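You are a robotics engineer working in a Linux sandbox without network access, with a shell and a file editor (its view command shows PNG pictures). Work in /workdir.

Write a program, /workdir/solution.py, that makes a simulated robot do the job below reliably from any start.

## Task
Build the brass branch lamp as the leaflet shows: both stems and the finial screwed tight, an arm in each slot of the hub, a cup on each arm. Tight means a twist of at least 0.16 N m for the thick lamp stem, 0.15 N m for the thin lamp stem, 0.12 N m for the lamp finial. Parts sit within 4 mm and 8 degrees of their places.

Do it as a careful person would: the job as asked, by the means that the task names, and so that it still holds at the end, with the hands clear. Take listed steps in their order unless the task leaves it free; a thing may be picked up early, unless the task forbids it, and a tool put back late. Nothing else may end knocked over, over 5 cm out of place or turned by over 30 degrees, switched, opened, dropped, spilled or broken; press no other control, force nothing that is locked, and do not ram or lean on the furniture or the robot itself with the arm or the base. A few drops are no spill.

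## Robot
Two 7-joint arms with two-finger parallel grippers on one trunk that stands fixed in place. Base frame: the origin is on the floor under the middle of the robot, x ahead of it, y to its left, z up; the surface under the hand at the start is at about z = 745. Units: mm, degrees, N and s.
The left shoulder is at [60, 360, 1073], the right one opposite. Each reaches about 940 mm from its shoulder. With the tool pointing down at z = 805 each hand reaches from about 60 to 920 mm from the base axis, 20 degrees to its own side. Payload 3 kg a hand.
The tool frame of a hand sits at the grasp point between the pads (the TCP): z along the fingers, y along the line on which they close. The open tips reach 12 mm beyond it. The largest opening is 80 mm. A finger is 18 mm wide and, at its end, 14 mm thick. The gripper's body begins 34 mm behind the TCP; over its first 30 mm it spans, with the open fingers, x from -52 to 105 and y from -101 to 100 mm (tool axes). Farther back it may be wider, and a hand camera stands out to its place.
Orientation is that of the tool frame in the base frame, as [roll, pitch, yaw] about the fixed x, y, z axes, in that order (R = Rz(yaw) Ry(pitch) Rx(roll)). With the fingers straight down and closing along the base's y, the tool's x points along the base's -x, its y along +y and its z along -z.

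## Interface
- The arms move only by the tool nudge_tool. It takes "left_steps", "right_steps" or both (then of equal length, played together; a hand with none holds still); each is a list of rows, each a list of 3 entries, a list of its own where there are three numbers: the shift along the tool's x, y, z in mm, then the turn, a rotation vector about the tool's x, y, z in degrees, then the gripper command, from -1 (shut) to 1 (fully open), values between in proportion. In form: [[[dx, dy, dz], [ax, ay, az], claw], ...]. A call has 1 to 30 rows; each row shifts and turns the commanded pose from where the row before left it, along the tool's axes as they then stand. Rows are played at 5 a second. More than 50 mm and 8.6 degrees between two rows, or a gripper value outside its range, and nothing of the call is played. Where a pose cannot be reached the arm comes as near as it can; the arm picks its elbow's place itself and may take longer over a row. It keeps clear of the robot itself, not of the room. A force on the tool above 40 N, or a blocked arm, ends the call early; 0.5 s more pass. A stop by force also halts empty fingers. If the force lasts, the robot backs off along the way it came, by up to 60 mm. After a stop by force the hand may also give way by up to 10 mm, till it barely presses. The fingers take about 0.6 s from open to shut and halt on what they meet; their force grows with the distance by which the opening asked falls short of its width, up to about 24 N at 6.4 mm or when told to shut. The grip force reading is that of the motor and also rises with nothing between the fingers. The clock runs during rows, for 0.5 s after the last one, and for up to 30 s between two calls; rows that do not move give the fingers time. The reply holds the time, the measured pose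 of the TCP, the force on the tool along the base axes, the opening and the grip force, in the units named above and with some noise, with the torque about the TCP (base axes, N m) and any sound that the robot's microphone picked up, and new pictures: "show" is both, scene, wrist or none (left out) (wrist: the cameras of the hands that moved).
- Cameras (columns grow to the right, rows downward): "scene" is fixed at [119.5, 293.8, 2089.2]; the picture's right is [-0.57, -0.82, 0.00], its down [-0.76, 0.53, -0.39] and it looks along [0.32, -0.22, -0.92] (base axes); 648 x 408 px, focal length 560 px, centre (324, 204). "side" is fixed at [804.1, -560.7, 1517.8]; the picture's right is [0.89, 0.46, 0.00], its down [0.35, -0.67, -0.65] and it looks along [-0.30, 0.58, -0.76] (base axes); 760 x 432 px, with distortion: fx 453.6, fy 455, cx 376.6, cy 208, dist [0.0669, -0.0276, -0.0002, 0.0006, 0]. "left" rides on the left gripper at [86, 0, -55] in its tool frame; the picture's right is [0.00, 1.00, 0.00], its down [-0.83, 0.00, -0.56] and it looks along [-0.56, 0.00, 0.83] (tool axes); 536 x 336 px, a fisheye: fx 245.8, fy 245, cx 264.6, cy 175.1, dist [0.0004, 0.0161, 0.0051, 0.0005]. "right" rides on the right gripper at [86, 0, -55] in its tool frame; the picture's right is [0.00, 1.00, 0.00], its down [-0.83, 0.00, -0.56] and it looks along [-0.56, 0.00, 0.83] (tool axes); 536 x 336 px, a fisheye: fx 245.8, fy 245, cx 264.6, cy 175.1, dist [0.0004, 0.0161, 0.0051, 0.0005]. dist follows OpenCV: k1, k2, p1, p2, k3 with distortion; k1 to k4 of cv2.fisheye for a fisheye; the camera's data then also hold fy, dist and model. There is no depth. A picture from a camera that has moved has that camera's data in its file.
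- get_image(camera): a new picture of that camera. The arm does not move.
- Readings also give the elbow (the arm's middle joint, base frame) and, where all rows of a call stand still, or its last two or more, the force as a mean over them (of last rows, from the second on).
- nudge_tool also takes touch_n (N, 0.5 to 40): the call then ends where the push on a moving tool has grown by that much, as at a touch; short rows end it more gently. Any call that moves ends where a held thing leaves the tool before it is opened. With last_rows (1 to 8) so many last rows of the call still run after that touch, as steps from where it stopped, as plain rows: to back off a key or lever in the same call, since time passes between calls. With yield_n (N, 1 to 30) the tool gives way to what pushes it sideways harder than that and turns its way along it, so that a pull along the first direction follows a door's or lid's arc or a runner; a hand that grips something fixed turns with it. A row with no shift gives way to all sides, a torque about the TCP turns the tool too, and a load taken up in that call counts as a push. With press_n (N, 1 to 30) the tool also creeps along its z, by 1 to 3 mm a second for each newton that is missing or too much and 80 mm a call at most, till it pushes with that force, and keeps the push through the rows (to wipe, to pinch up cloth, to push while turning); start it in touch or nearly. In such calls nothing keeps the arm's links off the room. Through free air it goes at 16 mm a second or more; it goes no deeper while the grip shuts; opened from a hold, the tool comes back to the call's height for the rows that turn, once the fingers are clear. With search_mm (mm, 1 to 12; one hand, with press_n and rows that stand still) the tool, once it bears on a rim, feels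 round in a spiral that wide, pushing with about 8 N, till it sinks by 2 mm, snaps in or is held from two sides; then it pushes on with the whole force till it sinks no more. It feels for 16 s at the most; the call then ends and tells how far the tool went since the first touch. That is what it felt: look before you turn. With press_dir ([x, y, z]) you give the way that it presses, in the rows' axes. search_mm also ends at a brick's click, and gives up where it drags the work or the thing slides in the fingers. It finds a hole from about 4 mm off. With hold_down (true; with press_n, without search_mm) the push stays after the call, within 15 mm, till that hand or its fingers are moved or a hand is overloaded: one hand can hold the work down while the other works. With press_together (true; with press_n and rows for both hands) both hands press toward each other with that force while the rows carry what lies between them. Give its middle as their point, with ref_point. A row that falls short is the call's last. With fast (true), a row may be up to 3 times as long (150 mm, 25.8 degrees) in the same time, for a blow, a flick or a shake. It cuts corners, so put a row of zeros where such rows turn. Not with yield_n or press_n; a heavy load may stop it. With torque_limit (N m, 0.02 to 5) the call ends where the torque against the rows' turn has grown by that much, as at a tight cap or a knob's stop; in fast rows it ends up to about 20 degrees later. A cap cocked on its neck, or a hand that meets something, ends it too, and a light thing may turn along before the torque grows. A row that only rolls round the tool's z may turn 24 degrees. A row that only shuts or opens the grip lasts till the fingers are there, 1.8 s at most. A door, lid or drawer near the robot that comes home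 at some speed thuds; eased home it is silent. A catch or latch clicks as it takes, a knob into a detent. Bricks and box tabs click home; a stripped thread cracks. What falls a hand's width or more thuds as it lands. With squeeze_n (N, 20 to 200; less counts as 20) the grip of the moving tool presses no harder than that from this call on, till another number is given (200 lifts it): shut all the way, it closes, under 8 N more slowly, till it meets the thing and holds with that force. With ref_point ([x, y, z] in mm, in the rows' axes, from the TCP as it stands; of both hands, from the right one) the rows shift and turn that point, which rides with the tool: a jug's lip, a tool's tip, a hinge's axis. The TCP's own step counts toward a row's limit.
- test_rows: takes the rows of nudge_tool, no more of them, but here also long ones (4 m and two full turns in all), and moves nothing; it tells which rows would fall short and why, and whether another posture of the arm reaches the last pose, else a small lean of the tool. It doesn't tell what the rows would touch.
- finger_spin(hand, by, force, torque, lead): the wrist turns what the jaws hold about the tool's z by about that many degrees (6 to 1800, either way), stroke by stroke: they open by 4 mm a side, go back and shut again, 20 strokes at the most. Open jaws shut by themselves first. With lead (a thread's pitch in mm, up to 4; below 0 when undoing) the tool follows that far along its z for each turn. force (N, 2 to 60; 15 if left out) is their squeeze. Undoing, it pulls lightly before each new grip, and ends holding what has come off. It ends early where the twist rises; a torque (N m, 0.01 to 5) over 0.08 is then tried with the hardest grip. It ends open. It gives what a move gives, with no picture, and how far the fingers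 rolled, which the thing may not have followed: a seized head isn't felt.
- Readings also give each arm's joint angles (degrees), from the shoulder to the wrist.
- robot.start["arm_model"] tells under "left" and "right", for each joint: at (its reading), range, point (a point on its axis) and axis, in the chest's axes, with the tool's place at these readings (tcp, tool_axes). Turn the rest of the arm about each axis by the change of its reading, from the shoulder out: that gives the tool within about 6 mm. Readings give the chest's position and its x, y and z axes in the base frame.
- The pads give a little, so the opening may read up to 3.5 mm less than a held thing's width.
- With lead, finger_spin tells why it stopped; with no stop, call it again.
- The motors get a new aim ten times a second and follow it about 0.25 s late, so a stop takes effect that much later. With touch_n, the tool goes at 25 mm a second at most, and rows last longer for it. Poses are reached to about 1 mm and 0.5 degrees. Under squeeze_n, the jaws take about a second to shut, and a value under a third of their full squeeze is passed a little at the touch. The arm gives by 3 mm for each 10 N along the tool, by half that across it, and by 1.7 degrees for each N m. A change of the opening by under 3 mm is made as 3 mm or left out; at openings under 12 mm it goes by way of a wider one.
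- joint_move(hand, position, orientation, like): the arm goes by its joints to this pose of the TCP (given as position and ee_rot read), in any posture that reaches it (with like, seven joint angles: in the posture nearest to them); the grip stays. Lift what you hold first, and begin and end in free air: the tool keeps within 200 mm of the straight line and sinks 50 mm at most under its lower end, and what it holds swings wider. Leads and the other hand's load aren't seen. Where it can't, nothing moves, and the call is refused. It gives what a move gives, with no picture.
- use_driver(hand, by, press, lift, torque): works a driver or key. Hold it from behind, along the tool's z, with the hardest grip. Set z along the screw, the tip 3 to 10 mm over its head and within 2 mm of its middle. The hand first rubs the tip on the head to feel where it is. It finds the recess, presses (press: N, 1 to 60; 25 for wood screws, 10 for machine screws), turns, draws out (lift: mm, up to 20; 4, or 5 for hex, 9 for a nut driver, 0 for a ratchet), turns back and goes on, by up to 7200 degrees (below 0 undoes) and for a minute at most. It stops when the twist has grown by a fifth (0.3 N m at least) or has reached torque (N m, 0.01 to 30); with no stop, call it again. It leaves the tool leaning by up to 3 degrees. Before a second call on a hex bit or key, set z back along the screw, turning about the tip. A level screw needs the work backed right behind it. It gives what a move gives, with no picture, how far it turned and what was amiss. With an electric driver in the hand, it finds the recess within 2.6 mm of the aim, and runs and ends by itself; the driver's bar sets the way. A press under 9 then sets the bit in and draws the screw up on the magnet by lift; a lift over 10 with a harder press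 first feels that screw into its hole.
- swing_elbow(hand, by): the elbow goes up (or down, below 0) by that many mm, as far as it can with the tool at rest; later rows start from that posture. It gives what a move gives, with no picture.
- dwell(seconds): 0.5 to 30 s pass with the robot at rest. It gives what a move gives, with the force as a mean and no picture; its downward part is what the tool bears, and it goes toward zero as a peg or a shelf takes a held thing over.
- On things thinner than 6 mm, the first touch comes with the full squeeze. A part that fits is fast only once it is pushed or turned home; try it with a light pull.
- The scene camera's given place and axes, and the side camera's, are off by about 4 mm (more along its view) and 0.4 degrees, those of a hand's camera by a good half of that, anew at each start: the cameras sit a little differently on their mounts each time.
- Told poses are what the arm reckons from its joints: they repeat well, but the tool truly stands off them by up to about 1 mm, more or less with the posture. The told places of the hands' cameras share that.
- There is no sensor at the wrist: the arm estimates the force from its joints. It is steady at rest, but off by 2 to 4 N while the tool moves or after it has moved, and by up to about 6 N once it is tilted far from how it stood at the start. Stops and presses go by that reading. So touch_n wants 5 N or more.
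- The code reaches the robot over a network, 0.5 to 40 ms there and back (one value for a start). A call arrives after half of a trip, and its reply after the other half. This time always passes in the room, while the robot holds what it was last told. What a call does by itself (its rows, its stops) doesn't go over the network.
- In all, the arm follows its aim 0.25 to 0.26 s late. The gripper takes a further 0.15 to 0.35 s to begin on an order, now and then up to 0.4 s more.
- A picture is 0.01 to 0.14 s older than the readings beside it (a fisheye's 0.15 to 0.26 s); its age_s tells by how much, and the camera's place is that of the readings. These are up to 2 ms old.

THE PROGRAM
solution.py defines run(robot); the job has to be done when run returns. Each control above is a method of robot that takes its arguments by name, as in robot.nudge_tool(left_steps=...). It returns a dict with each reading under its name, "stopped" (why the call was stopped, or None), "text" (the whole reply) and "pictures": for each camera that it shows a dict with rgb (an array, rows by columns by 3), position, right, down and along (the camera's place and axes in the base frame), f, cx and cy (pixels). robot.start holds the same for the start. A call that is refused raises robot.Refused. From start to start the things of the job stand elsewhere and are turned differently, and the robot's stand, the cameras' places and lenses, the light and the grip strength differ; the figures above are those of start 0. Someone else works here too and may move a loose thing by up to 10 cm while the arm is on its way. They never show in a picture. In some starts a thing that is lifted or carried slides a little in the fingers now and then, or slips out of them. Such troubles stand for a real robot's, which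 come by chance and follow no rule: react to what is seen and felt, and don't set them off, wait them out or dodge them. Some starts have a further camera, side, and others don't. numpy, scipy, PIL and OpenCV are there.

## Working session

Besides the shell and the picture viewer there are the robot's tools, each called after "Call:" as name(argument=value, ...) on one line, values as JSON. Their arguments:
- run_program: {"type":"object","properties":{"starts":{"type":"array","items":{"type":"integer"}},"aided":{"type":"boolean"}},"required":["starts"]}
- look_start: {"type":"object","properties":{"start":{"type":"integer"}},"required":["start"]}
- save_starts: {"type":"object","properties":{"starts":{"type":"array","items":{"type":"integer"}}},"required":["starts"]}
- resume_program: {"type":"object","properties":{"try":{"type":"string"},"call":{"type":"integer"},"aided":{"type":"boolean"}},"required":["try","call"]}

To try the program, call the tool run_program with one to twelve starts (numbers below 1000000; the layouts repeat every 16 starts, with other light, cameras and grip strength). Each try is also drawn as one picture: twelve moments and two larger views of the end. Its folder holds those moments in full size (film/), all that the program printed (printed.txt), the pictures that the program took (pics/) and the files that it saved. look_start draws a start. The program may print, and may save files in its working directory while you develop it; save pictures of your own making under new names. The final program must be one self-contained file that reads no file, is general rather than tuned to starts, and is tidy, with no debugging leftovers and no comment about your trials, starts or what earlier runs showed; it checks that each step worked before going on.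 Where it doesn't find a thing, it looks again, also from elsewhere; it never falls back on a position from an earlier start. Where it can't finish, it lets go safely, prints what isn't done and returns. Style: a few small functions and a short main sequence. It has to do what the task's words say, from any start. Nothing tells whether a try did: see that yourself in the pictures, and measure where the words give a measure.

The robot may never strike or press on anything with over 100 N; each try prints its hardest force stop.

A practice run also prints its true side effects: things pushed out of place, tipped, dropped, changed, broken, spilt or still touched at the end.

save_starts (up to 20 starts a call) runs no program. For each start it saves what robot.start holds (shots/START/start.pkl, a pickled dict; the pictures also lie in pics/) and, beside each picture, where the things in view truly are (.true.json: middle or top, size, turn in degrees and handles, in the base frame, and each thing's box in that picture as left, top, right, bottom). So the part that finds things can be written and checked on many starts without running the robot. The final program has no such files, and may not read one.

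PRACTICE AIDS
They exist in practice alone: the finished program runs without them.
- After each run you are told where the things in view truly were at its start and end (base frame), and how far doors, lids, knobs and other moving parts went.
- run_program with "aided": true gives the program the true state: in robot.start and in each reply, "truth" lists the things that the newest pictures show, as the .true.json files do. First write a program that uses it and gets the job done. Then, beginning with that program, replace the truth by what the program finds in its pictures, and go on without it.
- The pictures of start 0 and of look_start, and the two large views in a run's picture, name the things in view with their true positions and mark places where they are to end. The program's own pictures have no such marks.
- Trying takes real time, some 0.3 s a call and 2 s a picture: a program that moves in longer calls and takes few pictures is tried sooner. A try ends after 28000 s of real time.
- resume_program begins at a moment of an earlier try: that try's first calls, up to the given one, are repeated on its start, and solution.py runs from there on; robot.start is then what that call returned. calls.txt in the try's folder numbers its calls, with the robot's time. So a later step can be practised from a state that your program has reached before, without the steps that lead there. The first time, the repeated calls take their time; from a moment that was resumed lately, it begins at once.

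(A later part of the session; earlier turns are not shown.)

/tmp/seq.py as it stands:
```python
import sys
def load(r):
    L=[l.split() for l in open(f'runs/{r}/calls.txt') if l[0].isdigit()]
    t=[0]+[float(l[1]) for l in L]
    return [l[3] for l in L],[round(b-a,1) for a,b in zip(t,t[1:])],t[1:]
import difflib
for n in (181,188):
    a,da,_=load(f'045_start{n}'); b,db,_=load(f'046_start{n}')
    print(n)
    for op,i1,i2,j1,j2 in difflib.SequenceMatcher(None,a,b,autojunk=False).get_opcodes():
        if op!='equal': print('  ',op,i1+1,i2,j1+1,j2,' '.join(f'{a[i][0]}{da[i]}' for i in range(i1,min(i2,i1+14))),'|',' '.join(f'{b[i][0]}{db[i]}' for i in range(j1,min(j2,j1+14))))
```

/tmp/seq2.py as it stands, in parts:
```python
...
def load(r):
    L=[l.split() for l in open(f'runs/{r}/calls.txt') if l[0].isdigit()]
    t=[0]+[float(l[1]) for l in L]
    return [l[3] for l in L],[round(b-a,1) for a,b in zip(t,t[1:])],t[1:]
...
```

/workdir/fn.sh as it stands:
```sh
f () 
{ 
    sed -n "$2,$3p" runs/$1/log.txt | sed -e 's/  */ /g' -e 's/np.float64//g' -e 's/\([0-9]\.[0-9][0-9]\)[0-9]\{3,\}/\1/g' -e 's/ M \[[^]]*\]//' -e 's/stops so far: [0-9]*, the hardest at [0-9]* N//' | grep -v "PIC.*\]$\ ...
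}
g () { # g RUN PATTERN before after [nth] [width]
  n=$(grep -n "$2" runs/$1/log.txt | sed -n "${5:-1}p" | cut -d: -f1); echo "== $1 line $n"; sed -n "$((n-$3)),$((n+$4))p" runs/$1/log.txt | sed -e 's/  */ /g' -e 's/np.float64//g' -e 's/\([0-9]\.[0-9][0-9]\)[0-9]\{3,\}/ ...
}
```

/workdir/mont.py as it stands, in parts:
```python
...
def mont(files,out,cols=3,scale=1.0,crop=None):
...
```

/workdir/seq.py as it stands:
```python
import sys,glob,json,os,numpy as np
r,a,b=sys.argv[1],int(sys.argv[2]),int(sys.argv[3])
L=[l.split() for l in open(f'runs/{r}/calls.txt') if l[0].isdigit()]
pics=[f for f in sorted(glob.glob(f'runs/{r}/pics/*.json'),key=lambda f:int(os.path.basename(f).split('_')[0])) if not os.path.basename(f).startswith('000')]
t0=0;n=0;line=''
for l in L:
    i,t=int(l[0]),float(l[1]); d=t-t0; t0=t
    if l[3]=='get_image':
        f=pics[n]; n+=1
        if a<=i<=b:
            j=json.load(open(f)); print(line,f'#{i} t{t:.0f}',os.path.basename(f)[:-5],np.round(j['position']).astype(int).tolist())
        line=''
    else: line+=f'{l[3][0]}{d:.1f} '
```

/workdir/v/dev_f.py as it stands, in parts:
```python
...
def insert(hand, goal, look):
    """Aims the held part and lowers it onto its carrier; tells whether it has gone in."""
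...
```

```bash
cd /workdir; cat src/h_bench.py src/i_plan.py; cat mont.py
```

```text
# ---------------------------------------------------------------- the bench

BACK = shift(z=np.array([0, -25, -60]))   # the way of the tool out of a grasp
BLOCKS = as_balls(np.vstack(apply(RACK, skin([box((-11, 11), (-11, 25), (0, 20))], 4))))
LEAFLET = as_balls(np.array([(170 + 0.736 * z, y, z - 8) for z in range(0, 270, 11) for y in range(-330, 331, 20)]))


def design():
    """The places of all parts in the finished lamp, each on its carrier, in the leaflet's order."""
    column = [Part(FOOT, np.eye(4))]
    for shape in COLUMN:
        column.append(Part(shape, shift(z=shape.seat), column[-1]))
    arms = [Part(ARM, slot, column[2]) for slot in IN_SLOTS]
    return column + arms + [Part(CUP, PIN @ shift(z=CUP.seat), arm) for arm in arms]


class Bench:
    """What the robot knows: where the board is, which parts lie loose and which make up the lamp so far."""

    def __init__(self, robot):
        self.hands = left, right = Hand(robot, "left"), Hand(robot, "right")
        left.other, right.other = right, left
        self.board = find_board([View(robot.start["pictures"][hand.name], hand) for hand in self.hands])
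        self.loose, self.lamp, self.places = [], [], design()
        self.missed = []   # the tool's poses at picks that failed, and how much each failure counts

    def vacant(self):
        return [place for place in self.places if place not in self.lamp]

    def missing(self, shape):
        return KIT[shape] - sum(part.shape is shape for part in self.parts())

    def lying(self, shape):
        return [part for part in self.loose if part.shape is shape]

    def parts(self):
        return self.loose + self.lamp + [hand.part for hand in self.hands if hand.part]

    def obstacles(self, without=None):
        fixed = np.vstack([BLOCKS, LEAFLET]) + [*self.board, BOARD, 0]
        return np.vstack([fixed] + [as_balls(part.cloud) for part in self.parts() if part is not without])

    def height(self, points):
        """How high the lowest of each row of points is above the board or the table."""
        return (points[..., 2] - np.where(self.over_board(points), BOARD, TABLE)).min(-1)

    def peril(self, points):
        """The danger that a load which falls at these points rolls off the table, whose front edge is the board's."""
        off, height = points[..., :2] - self.board, np.maximum(points[..., 2] - BOARD, 0)
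        inside = np.array([163 + off[..., 0], 490 - np.abs(off[..., 1])])
        return (np.exp(-np.maximum(inside, 0) / (20 + height / 2)) + np.clip(1 - inside / 15, 0, 2)).sum(0)

    def over_board(self, points):
        return (np.abs(points[..., :2] - self.board) < (163, 403)).all(-1)

    def tip_height(self, tools, widths):
        """The height of the fingers, shut to these widths or opened."""
        return self.height(np.hstack([apply(tools @ shift(y=side * (widths / 2 + play)), FINGER_CORNERS * [1, side, 1])
                                      for side in (-1, 1) for play in (0, PLAY)]))

    def room(self, hand, tools, joints, widths, balls, play=PLAY, load=np.zeros((0, 3))):
        """How near a hand, its arm and its load come to the balls or to the board, at each pose."""
        if not len(tools):
            return np.zeros(0)
        near = (np.abs(balls[:, :3] - tools[:, :3, 3].mean(0)) < np.ptp(tools[:, :3, 3], axis=0) + 270).all(1)
        sparse = (balls[:, 3] > 0) | (np.arange(len(balls)) % 5 == 0)
        arm = np.hstack([hand.chain.links(joints), as_balls(apply(tools, load), 2)])
        return np.min([hand_room(tools, widths, balls[near], play), ball_room(arm, balls[sparse]),
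                       self.height(apply(tools, BODY_CORNERS)), self.height(arm[..., :3] - arm[..., 3:] * Z)], 0)

    def rate(self, hand, ways, widths, without=None, other=None, margin=0):
        """The cost of each way, a row of the tool's poses, and the joint angles at its poses.

        The other arm counts as parked unless its balls are given.
        """
        balls = np.vstack([self.obstacles(without), hand.other.balls(hand.other.parked) if other is None else other])
        angles, awkward = hand.chain.reach(ways[:, 0])
        joints, room, widths = [], np.full(len(ways), 99.0), np.broadcast_to(widths, len(ways))
        for tools in np.swapaxes(ways, 0, 1):
            joints.append(hand.chain.solve(tools, angles, 5))
            awkward = np.where(np.abs(joints[-1][0] - angles).max(1) < 45, np.maximum(awkward, joints[-1][1]), np.inf)
            angles, live = joints[-1][0], np.isfinite(awkward) & (room > 1)
            room[live] = np.minimum(room[live], self.room(hand, tools[live], angles[live], widths[live], balls) - margin)
        return awkward + np.where(room > 1, 10 / np.maximum(room, 1), np.inf), np.stack([q for q, _ in joints], 1)


# ---------------------------------------------------------------- getting about

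def cheapest_route(stations, perils, risk):
    """The stations between the first and the second on the cheapest route, or None; risks are weighed only when needed."""
    lengths = 30 + (np.abs(stations[:, None] - stations) * [2, 2, 1, 2, 1, 1, 1]).max(2)
    costs, weighed = lengths * (1 + 3 * (perils[:, None] + perils)), set()
    while len(weighed) < 700:
        totals, onward = dijkstra(costs.T, indices=1, return_predecessors=True)
        if np.isinf(totals[0]):
            break
        route = [0]
        while route[-1] != 1:
            route.append(onward[route[-1]])
        legs = set(zip(route, route[1:])) - weighed
        if not legs:
            log("  travel vias", len(route) - 2, "of", len(stations), "checked", len(weighed), "cost %.0f" % totals[0])  #DEV
            return stations[route[1:-1]]
        for leg in legs:
            costs[leg] += risk(*stations[list(leg)])
        weighed |= legs


def stations_near(hand, place, seed):
    """Joint angles, near the seed, for poses of the tool that lie a little way off this one."""
    steps = box((0, -70, 80), (0, 130 * np.sign(hand.chain.points[0, 1])), (0, 50, 110, 190))[1:]
    angles, awkward = hand.chain.solve(np.array([*shift(*steps.T) @ place, place @ BACK[2], place @ shift(z=-150)]), seed)
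    return angles[np.isfinite(awkward) & (np.abs(angles - seed).max(1) < 80)]


def travel(bench, hand, goal, joints):
    """Takes a hand through free air to a pose, by a quick route that keeps clear of everything and its load over the board."""
    balls = np.vstack([bench.obstacles(hand.part)[::3], hand.other.balls()])
    load = apply(hand.part.offset, hand.part.shape.cloud[::8]) if hand.part else np.zeros((0, 3))

    def judge(angles):
        tools = hand.chain.forward(angles)[0]
        tips, spots = bench.tip_height(tools, np.full(len(tools), hand.width)), tools[:, :3, 3]
        perils = bench.peril(apply(tools, load.mean(0))) if hand.part else np.zeros(len(tools))
        return np.minimum(bench.room(hand, tools, angles, hand.width, balls, 0, load), tips), spots, perils

    def risk(first, last):
        rooms, spots, perils = judge(np.linspace(first, last, 4 + int(np.abs(first - last).max() / 5)))
        lack = (np.minimum(22, (end_rooms + 0.3 * cdist(spots, places)).min(1)) - 4 - rooms).max()
        bulge = norm(spots - np.linspace(spots[0], spots[-1], len(spots))).max()
        sag = min(spots[0, 2], spots[-1, 2]) - spots[:, 2].min()
        stray = 50 * (perils - np.linspace(perils[0], perils[-1], len(perils))).sum()
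        return np.inf if lack > 9 or bulge > 150 or sag > 35 else (80 if hand.part else 40) * max(lack, 0) + max(stray, 0)

    ends = np.array([hand.joints, joints])
    end_rooms, places, end_perils = judge(ends)
    vias = np.vstack([stations_near(hand, hand.pose, hand.joints), stations_near(hand, goal, joints),
                      hand.trail, ends.mean(0), (*hand.parked[:6], ends[:, 6].mean())])
    for count in (0, 100, 250):   # where the plain stations are not enough, others are scattered between the ends
        blends = np.random.default_rng(count).dirichlet([0.4, 0.4, 0.2], (count, 7)) @ np.vstack([ends, hand.parked])
        strays = np.random.default_rng(count).normal(np.diagonal(blends, 0, 1, 2), (12, 12, 0, 12, 12, 12, 12))
        stations = np.vstack([vias, np.clip(strays, hand.chain.low, hand.chain.high)])
        rooms, spots, perils = judge(stations)
        good = (rooms > 15) & (np.abs(spots - (560, 0, 1025)) < (260, 560, 235)).all(1)
        route = cheapest_route(np.vstack([ends, stations[good]]), np.r_[end_perils, perils[good]], risk)
        if route is not None:
            hand.trail = np.vstack([hand.joints, route])
            for via in route:
                hand.swing(hand.chain.forward(via[None])[0][0], via)
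            return hand.swing(goal, joints)
    raise NoRoute(f"the {hand.name} hand finds no clear route")


def retire(bench, hand):
    if np.abs(hand.joints - hand.parked).max() > 12:
        travel(bench, hand, hand.chain.forward(hand.parked[None])[0][0], hand.parked)


def park(bench, hand):
    """Takes a hand out of the way; if the other arm pens it in, that one goes first."""
    try:
        retire(bench, hand)
    except NoRoute:
        log("  penned in")  #DEV
        retire(bench, hand.other)
        retire(bench, hand)


def sights(target, headings, slopes, distances, glances=(0,)):
    """The tool's poses in which its camera sees a target, along a heading and down a slope, so far off its own axis."""
    heading, slope, distance, glance = np.transpose(list(product(headings, slopes, distances, glances)))
    eyes = shift(*target) @ turn(Z, heading) @ turn(Y, 90 + slope) @ shift(z=-distance)
    return eyes @ turn(Z, 90) @ turn(X, glance) @ inverse(MOUNT)


def peek(bench, hand, tools, costs, other=None):
    """Takes a picture from the best of these poses; returns a list that is empty if there is room at none."""
    rating, joints = bench.rate(hand, tools[:, None], hand.width, hand.part, other)
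    best = np.argmin(rating + costs + hand.effort(joints[:, 0]) / 2)
    if np.isinf(rating[best]):
        return []
    log("  peek", hand.name, "rating %.1f cost %.1f" % (rating[best], costs[best]), "eye", (tools[best] @ MOUNT)[:3, 3], "tilt %.0f" % np.degrees(np.arccos(-tools[best, 2, 2])))  #DEV
    if other is None:
        park(bench, hand.other)
    travel(bench, hand, tools[best], joints[best, 0])
    return [hand.look()]


def peek_from(bench, hand, eye, heading, slope):
    """Takes a picture from a point, or from farther back if there is no room."""
    distances = np.arange(0, 200, 30)
    return peek(bench, hand, sights(eye, [heading], [slope], distances), distances / 60)


# ---------------------------------------------------------------- looking round

def survey(bench, aside=0):
    """Looks over the whole board and finds the loose parts; the first time it also calibrates the cameras."""
    views, turned = [], []
    for hand, side in zip(bench.hands, (1, -1)):
        for x, y, slope in ((-110, 110, 75), (-40, 110, 58), (-40, 310, 58), (-110, 310, 75)):
            views += peek_from(bench, hand, (*bench.board + (x, side * y + aside), 985), 0, slope)
        for heading in (90, -90) * (not bench.lamp):
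            turned += peek_from(bench, hand, (*bench.board + (-60, 250 * side + 20 - 86 * np.sign(heading)), 945), heading, 56)
    if not bench.lamp:
        calibrate(views + turned, landmarks(Brass(views, bench.board)))
        log("calibration", [(hand.camera_error[:3, 3], rotation_vector(hand.camera_error)) for hand in bench.hands])  #DEV
        bench.board = find_board(views)
    brass = Brass(views, bench.board)
    for place in search(brass, views, FOOT, 1, [BOARD]):
        if not bench.lamp and norm(place[:2, 3] - FOOT_SPOT - bench.board) < 8:
            bench.board = place[:2, 3] - FOOT_SPOT
        bench.lamp = bench.lamp or bench.places[:1]
        bench.lamp[0].put(shift(*place[:2, 3], BOARD))
    bench.loose = []
    for shape in list(KIT)[1:]:
        usual = ([BOARD, BOARD - 4, BOARD + 20], shift(*bench.board, BOARD) @ IN_RACK) if shape is ARM else ([BOARD],)
        for options in (usual, ([TABLE],)):
            if bench.missing(shape):
                bench.loose += [Part(shape, place) for place in search(brass, views, shape, bench.missing(shape), *options)]
    log_bench(bench)  #DEV


# ---------------------------------------------------------------- choosing grasps

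HANDOVER, RELAY = 8, 12   # the costs of passing a part to the other hand, and of doing so by way of the board
HOVER = 5                 # how far above its carrier a part is aimed


def seating_ways(bench, hand, shape, goal, grasps, widths):
    """For each grasp the least cost of seating the part with it, the part's pose then, the tool's way and the joint angles on it.

    The way leads from beside the goal to above it, down and back out.
    """
    goals = goal @ shape.turns
    tools = goals @ grasps[:, None]
    over = shift(z=shape.entry + HOVER) @ tools
    ways = np.stack([np.stack([over @ shift(0, side, -45), over, tools, tools @ BACK[2]], 2) for side in (-60, 60)], 2)
    ways = ways.reshape(-1, 4, 4, 4)
    cost, joints = bench.rate(hand, ways, np.repeat(widths, 2 * len(goals)), hand.part)
    cost += (shape is not ARM) * (np.abs(ways[:, 1, 0, 1]) + hand.effort(joints[:, 0]) / 9)   # fingers left and right, in sight
    cost += 3 * bench.peril(ways[:, 0, :3, 3])
    crossing = (bench.lamp[0].pose - goal)[1, 3] * np.sign(hand.chain.points[0, 1])
    cost += np.clip(crossing - 12, 0, 45)   # an arm that reaches past the lamp leaves the other no room to watch
    best = cost.reshape(len(grasps), -1).argmin(1)
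    rows = best + 2 * len(goals) * np.arange(len(grasps))
    return cost[rows], goals[best // 2], ways[rows], joints[rows]


def meeting_places(bench, shape):
    """The poses of a part in which the hands may pass it, over the board: upright, or on its side if it may lie upside down."""
    spots = box(bench.board[0] - np.array([110, 55, 0]), (-260, -170, -70, 70, 190), (840, 890, 970, 1070))
    tilts = turn(X, np.array([0, 90, -90] if shape in (HUB, DISH, CUP) else [0]))
    return (pose(position=spots)[:, None, None] @ tilts[:, None] @ yaws(30)).reshape(-1, 4, 4)


def crowding(shape, grasp, width, margin=2):
    """While one hand has this grasp, the cost of each turn of each grasp for the other hand."""
    balls = np.vstack([hand_balls(grasp, width, width + 2 * PLAY), hand_balls(grasp @ BACK[1], width + 2 * PLAY)[::3]])
    balls = balls[norm(balls[:, :3]) < 190]
    tools, widths = (shape.turns[:, None] @ shape.grasps).reshape(-1, 4, 4), np.tile(shape.widths, len(shape.turns))
    room = hand_room(tools, widths, balls)
    free = room > margin
    room[free] = np.minimum(room[free], hand_room(tools[free] @ BACK[1], widths[free], balls))
    return np.where(room > margin, 15 / np.maximum(room, 2), np.inf).reshape(len(shape.turns), -1)


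@cache
def passes(bench, shape):
    """For each giving hand, the cost of a handover from each grasp to each grasp."""
    tools = meeting_places(bench, shape)[::5, None, None] @ shape.turns[:, None] @ shape.grasps
    awkward = {hand: hand.chain.reach(tools.reshape(-1, 4, 4))[1].reshape(tools.shape[:3]) for hand in bench.hands}
    tight = np.array([crowding(shape, *grasp) for grasp in zip(shape.grasps, shape.widths)])
    return {hand: HANDOVER + (awkward[hand][:, 0, :, None, None] + awkward[hand.other][:, None] + tight).min((0, 2))
            for hand in bench.hands}


def relay_cost(shape, direct):
    """For each grasp, the cost of setting the part down and picking it up anew: small if it then stands upright."""
    return RELAY + min(cost.min() for cost in direct.values()) + np.where(shape.seating & (shape is not ARM), 0, 35)


def prospects(bench, shape, goal):
    """For each hand and grasp, the cost of seating the part at once, and the least cost by any means."""
    direct = {hand: np.full(len(shape.grasps), np.inf) for hand in bench.hands}
    for hand, cost in direct.items():
        cost[shape.seating] = seating_ways(bench, hand, shape, goal, shape.grasps[shape.seating], shape.widths[shape.seating])[0]
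    relayed = relay_cost(shape, direct)
    least = first = {hand: np.minimum(direct[hand], relayed) for hand in direct}
    for _ in range(3):
        least = {hand: np.minimum(first[hand], (passes(bench, shape)[hand] + least[hand.other]).min(1)) for hand in direct}
    return direct, least


PLAIN = shift(y=np.array([0, -4, 4]))   # small changes to a grasp, and larger ones for a part that is hemmed in
STRAINED = turn(Y, np.array([0, -20, 20, -38, 38]))[:, None] @ turn(box((0, -11, 11), [0], (0, -14, 14)))
LIFT = shift(z=35)


def approaches(bench, part, changes):
    """The tool's poses on a loose part, levelled, changed and raised to clear the board, with their costs, grasps and turns."""
    shape, changes = part.shape, changes.reshape(-1, 4, 4)
    options = np.array(list(product(range(len(shape.turns)), range(len(shape.grasps)), (0, 1, 2), range(len(changes)))))
    ideal = part.pose @ shape.turns[options[:, 0]] @ shape.grasps[options[:, 1]]
    levelling = np.degrees(np.arctan2(ideal[:, 2, 1], -ideal[:, 2, 2])) * options[:, 2] / 2
    tools = ideal @ turn(X, levelling) @ changes[options[:, 3]]
    distinct = (np.abs(levelling) > 2) | (options[:, 2] == 0)
    keep = (np.maximum(ideal, tools)[:, 2, 2] < -0.4) & (np.abs(levelling) < 25) & distinct
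    (turns, holds, _, change), ideal, tools, levelling = options[keep].T, ideal[keep], tools[keep], levelling[keep]
    widths, (aside, strain) = shape.widths[holds], gap(changes[change], np.eye(4))
    sunk = np.maximum(0.5 - bench.tip_height(tools, widths), 0)
    tools = shift(z=sunk) @ tools
    loss = np.max([apply((tools - ideal) @ shift(y=side * widths / 2), 12 * Z)[:, 2] for side in (-1, 1)], 0)
    cost = (loss / 4) ** 2 + np.abs(levelling) / 30 + 3 * (1 + tools[:, 2, 2]) + aside / 2 + strain / 8
    cost += 6 * np.maximum(loss, 0) * ~bench.over_board(ideal[:, :3, 3])   # a shallow grip there may flip it off the table
    cost += 8 * (widths == PIN_WIDTH)   # a round pin gives a poor hold
    keep = (loss < 7.5) & (widths + 2 * aside < 75)
    if part.slotted:   # it cannot turn to suit the fingers, and would jam
        keep &= (tools * ideal)[:, :3, 1].sum(1) > 0.998
    return tools[keep], cost[keep], holds[keep], turns[keep]


Pick = namedtuple("Pick", "cost hand part tool hold turn joints")


def picks_of(bench, hands, part, changes, least, earlier):
    """The ways to pick up a part, given the later costs of each grasp; those near an earlier choice are cheaper."""
    tools, cost, holds, turns = approaches(bench, part, changes)
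    if earlier:
        cost += gap(tools, earlier.tool)[1] / 15 + gap(tools, earlier.tool)[0] / 10
    misses = sum(weight * (gap(tools, tool)[0] < 12) * (np.abs(tools[:, :3, 1] @ tool[:3, 1]) > 0.95)
                 for tool, weight in bench.missed)
    cost += np.where(misses < 2, 30 * misses, np.inf)
    cost += min(norm((part.pose - bench.lamp[0].pose)[:2, 3]), 200) / 15   # parts near the lamp go before it spreads
    ways = np.stack([tools, LIFT @ tools, tools @ BACK[1], tools @ BACK[2]], 1)
    for hand in hands:
        rating, joints = bench.rate(hand, ways, part.shape.widths[holds], part)
        rating += cost + (least[hand][holds] if least else 0)
        for i in np.flatnonzero(np.isfinite(rating)):
            yield Pick(rating[i], hand, part, tools[i], holds[i], part.shape.turns[turns[i]], joints[i, -1])


def best_pick(bench, hands, parts, changes, least=None, earlier=None):
    """The cheapest way to pick up one of the parts, or None."""
    picks = [pick for part in parts for pick in picks_of(bench, hands, part, changes, least, earlier)]
    log("  strained", len(picks)) if changes is STRAINED else None  #DEV
    return min(picks, key=lambda pick: pick.cost, default=None)


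def any_pick(bench, hands, parts, least=None, earlier=None):
    return best_pick(bench, hands, parts, PLAIN, least, earlier) or best_pick(bench, hands, parts, STRAINED, least, earlier)


def in_the_way(bench, parts, changes, least):
    """The loose parts that hinder what would otherwise be the best pick of one of these."""
    cleared = copy(bench)
    cleared.loose = []
    choice = best_pick(cleared, bench.hands, parts, changes, least)
    return [other for other in bench.loose if choice and other is not choice.part
            and hand_room(choice.tool @ BACK, choice.part.shape.widths[choice.hold], as_balls(other.cloud)).min() < 3]


def next_pick(bench, shape, least):
    """The best pick of a part of this shape or, if all are hemmed in, of a part that is in the way, or None."""
    parts = bench.lying(shape)
    for changes in (PLAIN, STRAINED):
        choice = (best_pick(bench, bench.hands, parts, changes, least)
                  or best_pick(bench, bench.hands, in_the_way(bench, parts, changes, least), changes))
        if choice:
            return choice
import sys,glob,numpy as np,cv2
def mont(files,out,cols=3,scale=1.0,crop=None):
    ims=[]
    for f in files:
        im=cv2.imread(f) if isinstance(f,str) else f
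        if crop: im=im[crop[1]:crop[3],crop[0]:crop[2]]
        im=cv2.resize(im,None,fx=scale,fy=scale,interpolation=cv2.INTER_CUBIC if scale>1 else cv2.INTER_AREA)
        if isinstance(f,str): cv2.putText(im,f.split('/')[-1][:-4],(3,14),0,0.5,(0,255,255),1)
        ims.append(im)
    h=max(i.shape[0] for i in ims); w=max(i.shape[1] for i in ims)
    ims=[np.pad(i,((0,h-i.shape[0]),(0,w-i.shape[1]),(0,0))) for i in ims]
    while len(ims)%cols: ims.append(ims[0]*0)
    cv2.imwrite(out,np.vstack([np.hstack(ims[i:i+cols]) for i in range(0,len(ims),cols)]))
if __name__=='__main__':
    mont(sys.argv[4:],sys.argv[1],int(sys.argv[2]),float(sys.argv[3]))
```

```bash
cd /workdir; . ./fn.sh; f 059_start198 584 650 215; python3 seq.py 059_start198 270 312 | cut -c1-200
```

```text
CHECKPOINT call 280 lamp 7 YAWS []
fetch arm [686.3 65.6 870.2] yaw 37.9 tilt 0.0 direct [array([2.8, 2.1, 1.6, 1.5, 2.8]), array([inf, inf, inf, inf, inf])]
pick arm left hold 0 cost 23.1 [666.6 225.6 775.9] yaw -90.0 tilt 1.9
 #281 r t785.6 [ 486. -420.3 1070.4] [179.9, 0.1, -66.0] F [-0.3 4.3 1.8] w 17.7 0.0 q [ -8 -20 0 140 0 60 -122] 
 #282 l t791.6 [666.8 189.5 831.9] [180.0, 22.0, -90.1] F [-2.6 1.4 1.6] w 79.5 0.1 q [ 47 41 -30 102 -1 49 113] 
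 see support 0.81 moved ((1.65), (0.36))
 arm [666.3 227.2 775.9] yaw -90.3 tilt 1.8
 #284 l t793.9 [666. 205.9 799.8] [179.9, 21.9, -90.2] F [-0.6 0.2 1. ] w 18.0 0.0 q [ 48 45 -32 104 3 45 110] 
 #285 l t796.2 [665.9 214.8 776. ] [179.9, 21.9, -90.2] F [-1.6 0.8 1. ] w 18.0 0.0 q [ 49 49 -34 103 7 42 108] 
 short 0.8 low False
 #286 l t797.3 [665.9 214.7 776.1] [179.9, 21.9, -90.2] F [-1.6 1. 0.9] w 3.9 28.9 q [ 49 49 -34 103 7 42 108] 
 width 3.9 nominal 4.2
 #287 l t800.2 [666.1 215.3 811.5] [179.9, 21.9, -90.2] F [-1.3 -0.4 -0.7] w 3.9 28.9 q [ 50 45 -36 105 6 45 107] 
 hold arm support 0.78 78 change [-1.2 0.1 0.7] [0. 2.1 0. ]
 arm [666.1 227.9 811.3] yaw -90.2 tilt 1.8
seat arm left [686.3 65.6 870.2] yaw 37.9 tilt 0.0
 #289 l t801.9 [665.9 214.5 861.2] [179.9, 21.9, -90.2] F [-2.3 -0.9 0.2] w 3.9 28.9 q [ 51 39 -37 105 2 50 108] 
 #290 l t807.7 [697.3 168.5 898.7] [-179.5, 21.8, 75.3] F [-1.8 1.3 -0.7] w 3.9 29.2 q [ 12 33 0 98 27 54 -110] 
 #291 l t809.0 [671.6 129.5 937. ] [-179.8, 20.2, 38.0] F [-0.3 1.5 -1.6] w 3.9 28.4 q [ 17 33 0 90 17 70 -134] 
 lamp left support 0.82 187 moved [ 0.7 -3. 0. ] to [641.3 26.9]
 hold arm support 0.74 69 change [-0.8 0.2 0.2] [-0. 2.9 0. ]
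 arm [661.7 121.8 936.4] yaw 37.9 tilt 0.2
 #293 r t810.9 [ 486.3 -420. 1070.4] [179.8, 0.1, -66.0] F [-1.6 2.8 1.1] w 80.1 0.1 q [ -8 -20 0 140 0 60 -122] 
 peek right rating 0.4 cost 10.9 eye [ 722.6 -205. 917.1] tilt 22
 #294 r t813.9 [ 696.6 -107.8 898.5] [-180.0, 22.1, -75.1] F [0.7 2.7 1.3] w 80.1 0.1 q [ 17 35 0 95 28 52 -106] 
 lamp right support 0.82 194 moved [-0.2 3.8 -0.3] to [641. 30.7]
 hold arm support 0.74 71 change [ 0.1 0.2 -1.3] [-0. 1.2 -0. ]
 arm [662.3 121.9 937.3] yaw 37.9 tilt 1.2
 #296 l t818.2 [698.2 71.6 896.8] [179.8, 19.2, 37.9] F [-1.3 1.2 -1.3] w 3.9 28.9 q [ 19 44 1 78 16 69 -129] 
 lamp right support 0.79 172 moved [-0.3 3.6 -0.3] to [641. 30.5]
 hold arm support 0.74 46 change [0.9 0. 1.2] [ 0. -1. -0.]
 arm [689.2 64.3 895.7] yaw 38.0 tilt 1.2
 #298 l t819.6 [695.6 69.7 894.3] [180.0, 18.5, 38.0] F [ 1.3 1.8 -1.8] w 3.9 29.4 q [ 20 44 1 79 16 68 -129] 
 #299 l t820.9 [695.6 70.1 886.6] [180.0, 18.5, 38.0] F [-1.2 2.1 -1.1] w 3.9 28.8 q [ 20 44 1 79 16 67 -129] 
 short 0.7, then at 14.0
 lamp right support 0.73 139 moved [-0.2 3.4 -0.4] to [641.1 30.3]
 hold arm support 0.69 34 change [-0.1 -0. -0.1] [-0. -0.4 -0. ]
 arm [686.6 62.7 885.5] yaw 38.0 tilt 1.4
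 tip off [ 0.3 0.3 14.4] entry 19.3
 #301 l t823.4 [695.6 70. 883.6] [180.0, 18.8, 37.8] F [-0.5 1.1 -0.6] w 3.9 29.3 q [ 20 45 2 79 16 68 -129] stopped in row 6 (left hand): the force on the tool changed by as much 
 #302 l t824.7 [695.6 69.9 884. ] [179.8, 18.5, 37.7] F [-1.3 1.7 -0.5] w 3.9 29.3 q [ 20 44 2 79 16 67 -129] stopped in row 4 (left hand): the force on the tool changed by as much 
 #303 l t825.4 [695. 69.4 885.6] [180.0, 16.9, 37.7] F [ 1.5 3.5 -0.4] w 3.9 29.1 q [ 20 44 1 80 15 66 -128] 
 #304 l t826.8 [695.1 69.3 885.7] [179.9, 16.7, 37.5] F [ 2.6 1.4 -1.2] w 3.9 29.2 q [ 20 43 1 81 15 66 -128] stopped in row 5 (left hand): the force on the tool changed by as much 
 #305 l t827.6 [693.5 69.3 887. ] [179.9, 15.6, 37.8] F [ 1. 3.6 -2.5] w 3.9 29.0 q [ 21 43 1 82 14 64 -128] 
 #306 l t829.1 [694.5 70.2 886.1] [179.9, 16.2, 37.7] F [-0.4 1.6 -1.9] w 3.9 28.6 q [ 20 43 1 81 14 65 -128] stopped in row 5 (left hand): the force on the tool changed by as much 
 #307 l t829.8 [694. 69.8 887. ] [179.9, 15.4, 37.8] F [ 0.8 2.5 -3. ] w 3.9 28.8 q [ 21 42 1 82 14 64 -128] heard: thud, thud
 pressed to 12.2
 #308 l t830.7 [693.2 69.2 888.9] [179.8, 13.4, 37.7] F [-0.7 0.7 -1.1] w 18.0 0.1 q [ 22 42 0 84 13 62 -127] 
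 lamp left support 0.74 101 moved [-0. 1.8 -0.4] to [641.2 28.7]
 lamp right support 0.74 137 moved [-0.4 3.3 0.1] to [640.9 30.2]
 seated? arm support 0.72 41 [ 0.1 -0. 0.2] [-0. 0.5 -0.2]
 arm [687.1 62.7 870.4] yaw 37.8 tilt 0.5
 #311 l t833.4 [704.5 77.5 946.6] [179.7, 13.3, 37.7] F [-0.5 0.7 -2.1] w 18.0 0.0 q [ 20 39 1 79 12 69 -126] 
CHECKPOINT call 311 lamp 8 YAWS []
fetch arm [625.2 -28.8 870.2] yaw -106.1 tilt 0.0 direct [array([50.8, inf, inf, inf, inf]), array([2.8, 2.1, 1.7, 1.5, 1.3])]
n1.4 n1.3  #270 t770 306_left [723, 264, 917]
n2.4 n0.7 n1.5 n0.7 n1.6 n0.7 n1.6  #278 t780 314_left [723, 264, 917]
 #279 t781 315_right [774, -64, 930]
n1.7 j3.2 j6.0  #283 t792 319_left [667, 90, 851]
n2.0 n2.3 n1.1 n2.9  #288 t800 324_left [666, 116, 830]
j1.4 j5.8 j1.3  #292 t809 329_left [750, 191, 960]
n1.7 j3.0  #295 t814 332_right [721, -204, 916]
n4.1  #297 t818 334_right [721, -204, 916]
n1.1 n1.3  #300 t821 337_right [721, -204, 916]
n2.2 n1.3 n0.7 n1.4 n0.8 n1.5 n0.7 n0.9  #309 t831 346_left [769, 129, 922]
 #310 t832 347_right [721, -204, 916]
```

```bash
cd /workdir; cat src/k_fit.py src/g_hand.py
```

```text
# ---------------------------------------------------------------- looking at the lamp

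def fit_lamp(bench, views, doubt, pivot):
    """The fit of the lamp as a whole."""
    foot = bench.lamp[0]
    outline = Outline([apply(inverse(foot.pose) @ part.pose, piece) for part in bench.lamp for piece in part.shape.pieces])
    result = locate(outline, foot.pose, views, doubt, pivot)
    log("  lamp", views[0].hand.name, "support %.2f" % result.support, result.merit, "moved", (result.pose - foot.pose)[:3, 3], "to", result.pose[:2, 3])  #DEV
    return result


def find_lamp(bench, views):
    """Corrects where the lamp stands."""
    result = views and fit_lamp(bench, views, [4, 4, 0.01, 0.01, 0.01, 0.01], bench.lamp[0].pose)
    if not result or result.support < 0.4:
        raise Trouble("the lamp is not seen where it was")
    bench.lamp[0].put(result.pose)


def aligned(bench, view):
    """A view, corrected by the lamp in it: the arms reckon their places a little differently, and the lamp may give."""
    result = fit_lamp(bench, [view], [2, 2, 1, 0.15, 0.15, 0.15], view.frame)
    if result.support > 0.4:
        view.told = bench.lamp[0].pose @ inverse(result.pose) @ view.told
    return view


def find_slots(bench, views):
    """Corrects how the hub is turned, by its slots and by the arms in them, which have some play."""
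    arms, marks = [place for place in bench.places if place.shape is ARM], copy(SLOTS)
    marks.outlines = [Outline([apply(arm.offset, piece) for piece in ARM.pieces]) if arm in bench.lamp else Outline([slot], True)
                      for arm, slot in zip(arms, SLOTS.pieces)]
    hub = arms[0].carrier
    fits = [fit(marks, hub.pose @ turn(Z, yaw), views, [0.3, 0.3, 0.05, 0.01, 0.01, 6], hub.pose) for yaw in range(-32, 33, 8)]
    best = max(fits, key=lambda result: result.merit)
    log("  slots", [(round(f.support, 2), round(rotation_vector(inverse(hub.pose) @ f.pose)[2], 1)) for f in fits])  #DEV
    if best.support < 0.25:
        raise Trouble("the hub's slots are not seen")
    yaw = rotation_vector(inverse(hub.pose) @ best.pose)[2]
    if abs(yaw) > 2 * any(arm in bench.lamp for arm in arms):
        hub.put(hub.pose @ turn(Z, yaw), hub.carrier)
    tru(hub)  #DEV


def height_over(part, goal):
    return apply(part.pose - goal, part.shape.tip)[2]


def on_lamp(shape, goal, views, height=0):
    """The fit of a part at its place on the lamp, or so high above that place."""
    doubt = [0.4, 0.4, 3, 0.7, 1.5, 1.5] if shape is ARM else [0.4, 0.4, 3, 1.5, 1.5, 8]
    guesses = shift(z=np.unique([0, np.clip(round(height), 0, shape.entry)])) @ goal
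    result = max((locate(shape, guess, views, doubt, guess @ shift(*shape.tip)) for guess in guesses), key=lambda one: one.merit)
    off = inverse(goal) @ result.pose  #DEV
    log("  seated?", shape.name, "support %.2f" % result.support, result.merit, off[:3, 3], rotation_vector(off))  #DEV
    tru(Part(shape, result.pose))  #DEV
    return result


def sits(result, goal):
    off = inverse(goal) @ result.pose
    return result.support > 0.45 and -4.5 < off[2, 3] < 3 and off[2, 2] > 0.993


def sight_costs(target, tools, obstacles, spare):
    """What distance and hindrances cost the camera at these poses; what is within spare of the target does not hinder."""
    rays = (tools @ MOUNT)[:, :3, 3] - target
    beams = as_balls(target + (rays / norm(rays)[:, None])[:, None] * np.arange(spare, 150, 9)[:, None])
    return norm(rays) / 60 + np.clip(12 - ball_room(beams, np.vstack(obstacles)), 0, None) / 2


def look_at_lamp(bench):
    """Looks at the lamp from both sides."""
    views = []
    for hand, heading in zip(bench.hands, (-60, 60)):
        eye = apply(bench.lamp[0].pose @ turn(Z, heading), (-165, 0, 255))
        views += peek_from(bench, hand, eye, heading, 42)
    find_lamp(bench, views)
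    return views


def look_closely(bench, place):
    """Looks at a place on the lamp with each hand, from close by."""
    target = apply(place.pose, place.shape.middle)
    tools = sights(target, range(0, 360, 20), (25, 40, 55), (150, 190, 240))
    others = [as_balls(part.cloud[::2]) for part in bench.lamp if part not in (place, place.carrier)]
    costs = sight_costs(target, tools, others, 30)
    costs += 4 * (place.shape is ARM) * ((tools @ MOUNT)[:, :3, 2] @ place.pose[:3, 0]) ** 2
    return [aligned(bench, view) for hand in bench.hands for view in peek(bench, hand, tools, costs)]


def watch(bench, hand, way, joints):
    """Brings the other hand to where its camera sees from the side what this one seats; returns that view in a list."""
    watcher, tip = hand.other, apply(way[1] @ hand.part.offset, hand.part.shape.tip)
    if watcher.width < 75:
        watcher.grip(80)
    tools = sights(tip, range(0, 360, 15), (10, 20, 30), (160, 190, 220, 260), (-5, 10, 24))
    tools = tools[tools[:, 2, 2] < -0.62]
    rays = (tools @ MOUNT)[:, :3, 3] - tip
    rays /= norm(rays)[:, None]
    costs = sight_costs(tip, tools, [hand_balls(way[1], hand.width), *(as_balls(part.cloud[::2]) for part in bench.lamp)], 15)
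    costs += 4 * rays[:, 2] + 5 * (rays @ way[1, :3, 0]) ** 2
    body = [as_balls(apply(tool, BODY_SKIN[::5]), 20) for tool in way]
    balls = np.vstack([*body, *hand.chain.links(joints), hand.balls()])
    try:
        return peek(bench, watcher, tools, costs, balls + [0, 0, 0, 12])
    except Trouble as trouble:   # in some postures the robot keeps its arms farther apart
        print("Setback:", trouble)
        log("  watch again")  #DEV
        return peek(bench, watcher, tools, costs, balls + [0, 0, 0, 45])


# ---------------------------------------------------------------- seating parts

SWEEP = np.array([(x, y * way, 0) for x, way in ((0, 1), (0.6, -1), (-0.6, 1)) for y in (1, 0, -1)] + [(0, 0, 0)])


def rocked(shape, place, angle):
    """A part's pose, turned about its tip so that the outer end of an arm comes up."""
    return place @ shift(*shape.tip) @ turn(Y, -angle) @ shift(*-shape.tip)


def check_aim(hand, look):
    """Measures the hold from the side; a clear tilt counts only if the hand's own camera agrees."""
    before = hand.part.offset
    if check_hold(hand, look()) and gap(before, hand.part.offset)[1] < 2.5:
        return True
    hand.part.offset = before
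    return check_hold(hand, look(own=True))


def lower(hand, aim, radius):
    """Lowers the held part till it has entered, feeling round if it meets a rim; returns how it is pushed aside there."""
    shape = hand.part.shape
    hand.aim = between(hand.aim, hand.pose, 0.5)
    hand.go(shift(z=shape.entry + 2) @ aim @ hand.grasp)
    unloaded, target = hand.force, shift(z=max(shape.entry - 6, shape.thread - 0.5)) @ aim @ hand.grasp
    short = hand.feel(target, 2)
    if short > 1.2:
        hand.play(shift(*(radius * SWEEP @ aim[:3, :3].T + max(short - 1.5, 0) * Z).T) @ target)
        hand.feel(target, 2)
    log("  short %.1f, then at %.1f" % (short, height_over(hand.part, aim)))  #DEV
    return (hand.force - unloaded)[:2]


def insert(hand, goal, look):
    """Aims the held part and lowers it onto its carrier; tells whether it has gone in."""
    part, shape = hand.part, hand.part.shape
    aim = rocked(shape, goal @ shift(x=0.5), 2) if shape is ARM else goal   # an arm jams if its outer end hangs down
    hover = shift(3.5 * (shape is ARM), 0, shape.entry + HOVER)
    if hand.feel(aim @ hover @ hand.grasp, 5, 7) > 3:
        return False
    for radius in (1.5, 2.2, 1.2):
        if check_aim(hand, look):
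            push = lower(hand, aim, radius)
            check_aim(hand, look)
            log("  tip off", apply(inverse(goal) @ part.pose, shape.tip) - shape.tip, "entry", shape.entry)  #DEV
            if height_over(part, goal) < shape.entry - (0.4 if shape.thread else 3):
                return True
            aim = shift(*np.clip(push / 5, -1, 1)) @ aim   # a chamfer pushes toward the middle of the hole
        hand.move(aim @ hover @ hand.grasp, 15)
    return False


def press_home(hand, goal):
    """Pushes a part that has gone in the rest of the way down, and rocks it where it jams."""
    part = hand.part
    for _ in range(3 if part.shape is ARM else 1):
        if hand.feel(shift(z=-max(height_over(part, goal), 0) - 1) @ hand.aim, 2, 9) < 2:
            break
        hand.go(rocked(part.shape, part.pose, 2.5) @ hand.grasp)
    log("  pressed to %.1f" % height_over(part, goal))  #DEV


def settle(bench, hand, goal, eyes):
    """Presses the held part home and lets go, and grips it again while it is seen to stay high; tells whether it sits."""
    part = hand.part
    for attempt in range(3):
        press_home(hand, goal)
        release(hand)
        result = on_lamp(part.shape, goal, [aligned(bench, eye.look()) for eye in eyes], height_over(part, goal))
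        if sits(result, goal):
            return True
        if attempt == 2 or result.support < 0.45 or not close_on(hand, part, hand.hold):
            return False
        hand.part = part
        part.put(result.pose, hand)
        hand.go(rocked(part.shape, part.pose, 3 * (part.shape is ARM)) @ hand.grasp)


def snug(hand):
    """A last twist with the full grip, till the fingers slip; it also draws up the threads below."""
    opening = hand.opening
    hand.grip(0)
    hand.play(hand.aim @ turn(Z, np.arange(2, 15, 2)), still=2, torque_limit=0.6)
    loaded = hand.torque[2]  #DEV
    hand.grip(opening)
    log("  TWIST %.2f" % (loaded - hand.torque[2]))  #DEV


def tighten(hand, shape, twist, least=0):
    """Turns the part between the fingers; tells whether, after at least so many degrees, the twist rose above that given."""
    turned = 0
    for margin in (1.5, 1.5, 1.5, 1.25, 1.1):   # a weak grip slips before the larger margin is reached
        squeeze = 15 if turned < 2.5 * least else 30   # light while the part runs down, firm once it may be tight
        reply = hand.read(hand.robot.finger_spin(hand=hand.name, by=1440, force=squeeze, torque=margin * twist, lead=1.25))
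        hand.aim, hand.opening = hand.pose, float(hand.width)
        turned += abs(reply["fingers rolled"])
        if "rose to the torque" in reply["text"] and turned >= least:
            snug(hand)
            return True
        if "hold nothing" in reply["text"]:
            hand.grip(shape.widths[0] + 2 * PLAY)
            break
    return False


def screw(bench, hand, goal):
    """Screws the held part down its stud; tells whether it has become tight."""
    shape = release(hand).shape
    retire(bench, hand.other)
    heading = np.degrees(np.arctan2(hand.pose[1, 1], hand.pose[0, 1])) - 90
    hand.move(pose(position=(*goal[:2, 3], hand.pose[2, 3])) @ turn(Z, heading) @ DOWN)
    return tighten(hand, shape, shape.twist, 600)


def present(bench, hand, place):
    """Brings the held part near its place, and the other hand to watch; returns the goal as seen, the way and the side views."""
    _, (goal,), (way,), (joints,) = seating_ways(bench, hand, place.shape, place.pose, hand.grasp[None], hand.width)
    place.put(goal, place.carrier)
    log("seat", place.shape.name, hand.name, brief(goal))  #DEV
    park(bench, hand.other)
    travel(bench, hand, way[0], joints[0])
    views = [hand.look()]
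    find_lamp(bench, views)
    check_hold(hand, views)
    side = [aligned(bench, view) for view in watch(bench, hand, way, joints)]
    if not check_hold(hand, views + side) or gap(goal @ hand.grasp, way[2])[1] > 12:
        raise Trouble(f"the {place.shape.name} has slid in the fingers")
    carrier = place.carrier.pose
    if place.shape is CUP:   # an arm has play in its slot
        carrier = fit(ARM, carrier, views + side, [0.4, 0.4, 0.4, 0.5, 0.7, 1.5], carrier @ shift(*ARM.tip)).pose
        log("  arm at", (carrier - place.carrier.pose)[:3, 3], rotation_vector(inverse(place.carrier.pose) @ carrier))  #DEV
    return carrier @ place.offset, way, side


def seat(bench, hand, place):
    """Seats the held part in its place, under the eye of the other hand, and lets go of it."""
    shape = place.shape
    goal, way, side = present(bench, hand, place)

    def look(own=shape in (CUP, HUB)):   # from the side, a finger hides most of a cup, and the hub's top mirrors the room
        return [aligned(bench, hand.other.look()) for _ in side] + ([hand.look()] if own or not side else [])

    try:
        if not insert(hand, goal, look):
            raise Trouble(f"the {shape.name} does not go in")
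    except Trouble:
        hand.feel(shift(z=(way[1] - hand.pose)[2, 3]) @ hand.aim, 5, 15)
        hand.feel(way[0], 10, 12)
        raise
    seated = screw(bench, hand, goal) if shape.thread else settle(bench, hand, goal, bench.hands if side else [hand])
    if seated:
        bench.lamp.append(place)
    let_go(hand)
    if not seated:
        raise Trouble(f"the {shape.name} does not sit right")


# ---------------------------------------------------------------- parts and hands

class Part:
    """A part, at an offset from what carries it: another part, a hand or nothing."""

    def __init__(self, shape, offset, carrier=None):
        self.shape, self.offset, self.carrier = shape, offset, carrier

    @property
    def pose(self):
        return self.carrier.pose @ self.offset if self.carrier else self.offset

    def put(self, place, carrier=None):
        self.offset, self.carrier = inverse(carrier.pose) @ place if carrier else place, carrier

    @property
    def cloud(self):
        return apply(self.pose, self.shape.cloud)

    @property
    def slotted(self):
        """Whether it is an arm that stands upright, as it does in a slot."""
        return self.shape is ARM and self.pose[2, 2] > 0.99


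class Hand:
    """One arm with its gripper and its camera."""

    def __init__(self, robot, name):
        self.robot, self.name, self.chain = robot, name, Chain(robot.start, name)
        self.camera_error, self.opening = np.eye(4), 80
        self.part = self.hold = None   # what it holds, and by which of that shape's grasps
        self.read(robot.start)
        self.aim, self.trail = self.pose, self.joints   # the pose last asked for, and the stations of the last route

    def read(self, reply):
        position, angles, self.joints, self.width, self.force = (
            np.array(reply[f"{self.name}_{key}"]) for key in ("position", "ee_rot", "joint angles", "grip_width", "force"))
        self.torque = np.array(reply[f"{self.name}_wrist_torque"])  #DEV
        self.pose = pose(Rotation.from_euler("xyz", angles, degrees=True).as_matrix(), position)
        self.slipped = "left the tool" in (reply.get("stopped") or "")
        log_reply(self, reply)   #DEV
        return reply

    def play(self, path=(), still=0, **options):
        """Leads the tool through poses; tells whether nothing stopped it."""
        poses = np.array([self.aim, *path])
        steps = [*(inverse(poses[:-1]) @ poses[1:]), *[np.eye(4)] * still]
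        rows = [[step[:3, 3].round(4).tolist(), rotation_vector(step).round(4).tolist(), float(self.opening / 40 - 1)]
                for step in steps]
        for first in range(0, len(rows), 30):
            reply = self.robot.nudge_tool(**{self.name + "_steps": rows[first:first + 30]}, show="none", **options)
            if self.read(reply)["stopped"]:
                break
        free = not reply["stopped"] and gap(self.pose, poses[-1])[0] < 8
        self.aim = poses[-1] if free else self.pose
        return free

    def go(self, goal, step=25, **options):
        return self.play(line(self.aim, goal, step), **options)

    def mishap(self):
        """The trouble behind a move that was cut short."""
        lost = self.part and (self.slipped or self.empty)
        return Trouble(f"the {self.part.shape.name} has slipped out" if lost else f"the {self.name} arm was stopped on its way")

    def move(self, goal, step=25):
        if not self.go(goal, step):
            raise self.mishap()

    def feel(self, goal, step=5, force=6):
        """Goes straight to a pose till something is in the way; returns how far short of it the tool stays."""
        for _ in range(5):
            before = gap(self.pose, goal)[0]
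            if self.go(goal, step, touch_n=force) or not 2.5 < gap(self.pose, goal)[0] < before - 1.5:
                break
        return gap(self.pose, goal)[0]

    def swing(self, goal, joints):
        """Goes to a pose by the joints; where the tool lies flat the arm's own planner is not trusted with the way."""
        angles = np.linspace(self.joints, joints, 2 + int(np.abs(joints - self.joints).sum() / 8))
        tools = np.array([*self.chain.forward(angles[:-1])[0], goal])
        last = np.flatnonzero(tools[:, 2, 2] < -0.6).max(initial=0)
        done = last if last and self.jump(tools[last], angles[last]) else 0
        if done < len(tools) - 1:
            self.play(tools[done + 1:], fast=True)
            if gap(self.pose, goal)[0] < 8 and np.abs(joints - self.joints).max() > 12:
                self.jump(goal, joints)
        if gap(self.pose, goal)[0] > 8:
            raise self.mishap()

    def jump(self, goal, joints):
        """One move by the joints; tells whether the robot took it on."""
        angles = Rotation.from_matrix(goal[:3, :3]).as_euler("xyz", degrees=True)
        try:
            reply = self.read(self.robot.joint_move(hand=self.name, position=goal[:3, 3].tolist(),
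                                                    orientation=angles.tolist(), like=joints.tolist()))
        except self.robot.Refused:
            log("REFUSED", joints)  #DEV
            return False
        if np.abs(joints - self.joints).max() > 8: log("POSTURE", joints)  #DEV
        self.aim = self.pose
        if reply["stopped"]:
            raise self.mishap()
        return True

    def grip(self, opening):
        self.opening = min(opening, 80)
        if not self.play(still=1):
            self.play(still=1)

    def look(self):
        time.sleep(0.3)   # a picture is that old
        picture = self.robot.get_image(camera=self.name)["pictures"][self.name]
        log_picture(self, picture)   #DEV
        return View(picture, self, [(hand.pose, hand_boxes(hand.width)) for hand in (self, self.other)])

    @property
    def empty(self):
        return not self.part or self.width < 0.4 * self.part.shape.widths[self.hold]

    @property
    def grasp(self):
        """The tool's pose on the part that it holds."""
        return inverse(self.part.offset)

    def balls(self, joints=None):
        """The whole arm as an obstacle: as it stands, or at these joint angles."""
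        tool = self.pose if joints is None else self.chain.forward(joints[None])[0][0]
        links = self.chain.links((self.joints if joints is None else joints)[None])[0]
        pillar = as_balls(self.chain.points[0] - np.outer((0, 90, 180, 270), Z), 105)
        return np.vstack([hand_balls(tool, self.width)[::3], links[:-2], pillar])

    @property
    def parked(self):
        """Its joint angles when it is out of the way."""
        return np.array([-8, -20, 0, 140, 0, 60, np.clip(self.joints[6], -185, 95)])

    def effort(self, joints):
        """The cost of going to each row of joint angles, and of getting away again."""
        return np.abs(joints - self.joints).max(1) / 100 + norm((joints - self.parked)[:, :6]) / 60
```

```bash
cd /workdir; cat > /tmp/where.py <<'E'
import sys,glob,json,numpy as np,cv2
sys.path.insert(0,'.')
from mont import mont
run=sys.argv[1]; P=np.array(eval(sys.argv[2]),float); last=int(sys.argv[3])
ims=[]
for f in sorted(glob.glob(f'runs/{run}/pics/*_left.json')+glob.glob(f'runs/{run}/pics/*_right.json')):
    n=int(f.split('/')[-1].split('_')[0])
    if n>last: continue
    c=json.load(open(f))
    R=np.array([c['right'],c['down'],c['along']]); pos=np.array(c['position'])
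    xs,ys=np.meshgrid(np.arange(80,-80,-.8),np.arange(100,-100,-.8),indexing='ij')
    pts=np.stack([xs+P[0],ys+P[1],xs*0+P[2]],-1)
    q=(pts-pos)@R.T
    r=np.hypot(q[...,0],q[...,1]); th=np.arctan2(r,q[...,2]); k=c['dist']
    td=th*(1+k[0]*th**2+k[1]*th**4+k[2]*th**6+k[3]*th**8)
    u=c['f']*td*q[...,0]/r+c['cx']; v=c['fy']*td*q[...,1]/r+c['cy']
    im=cv2.imread(f[:-4]+'png')
    if im is None: continue
    if not(5<u[100,125]<530 and 5<v[100,125]<330): continue
    o=cv2.remap(im,u.astype('f4'),v.astype('f4'),cv2.INTER_CUBIC)
    cv2.drawMarker(o,(125,100),(255,0,255),0,8)
    cv2.putText(o,f.split('/')[-1][:-5],(3,14),0,0.5,(0,255,255),1); ims.append(o)
print(len(ims))
mont(ims[-30:],'v/where.png',6)
E
python3 /tmp/where.py 059_start198 "(459,125,754)" 360
```

```text
61
```

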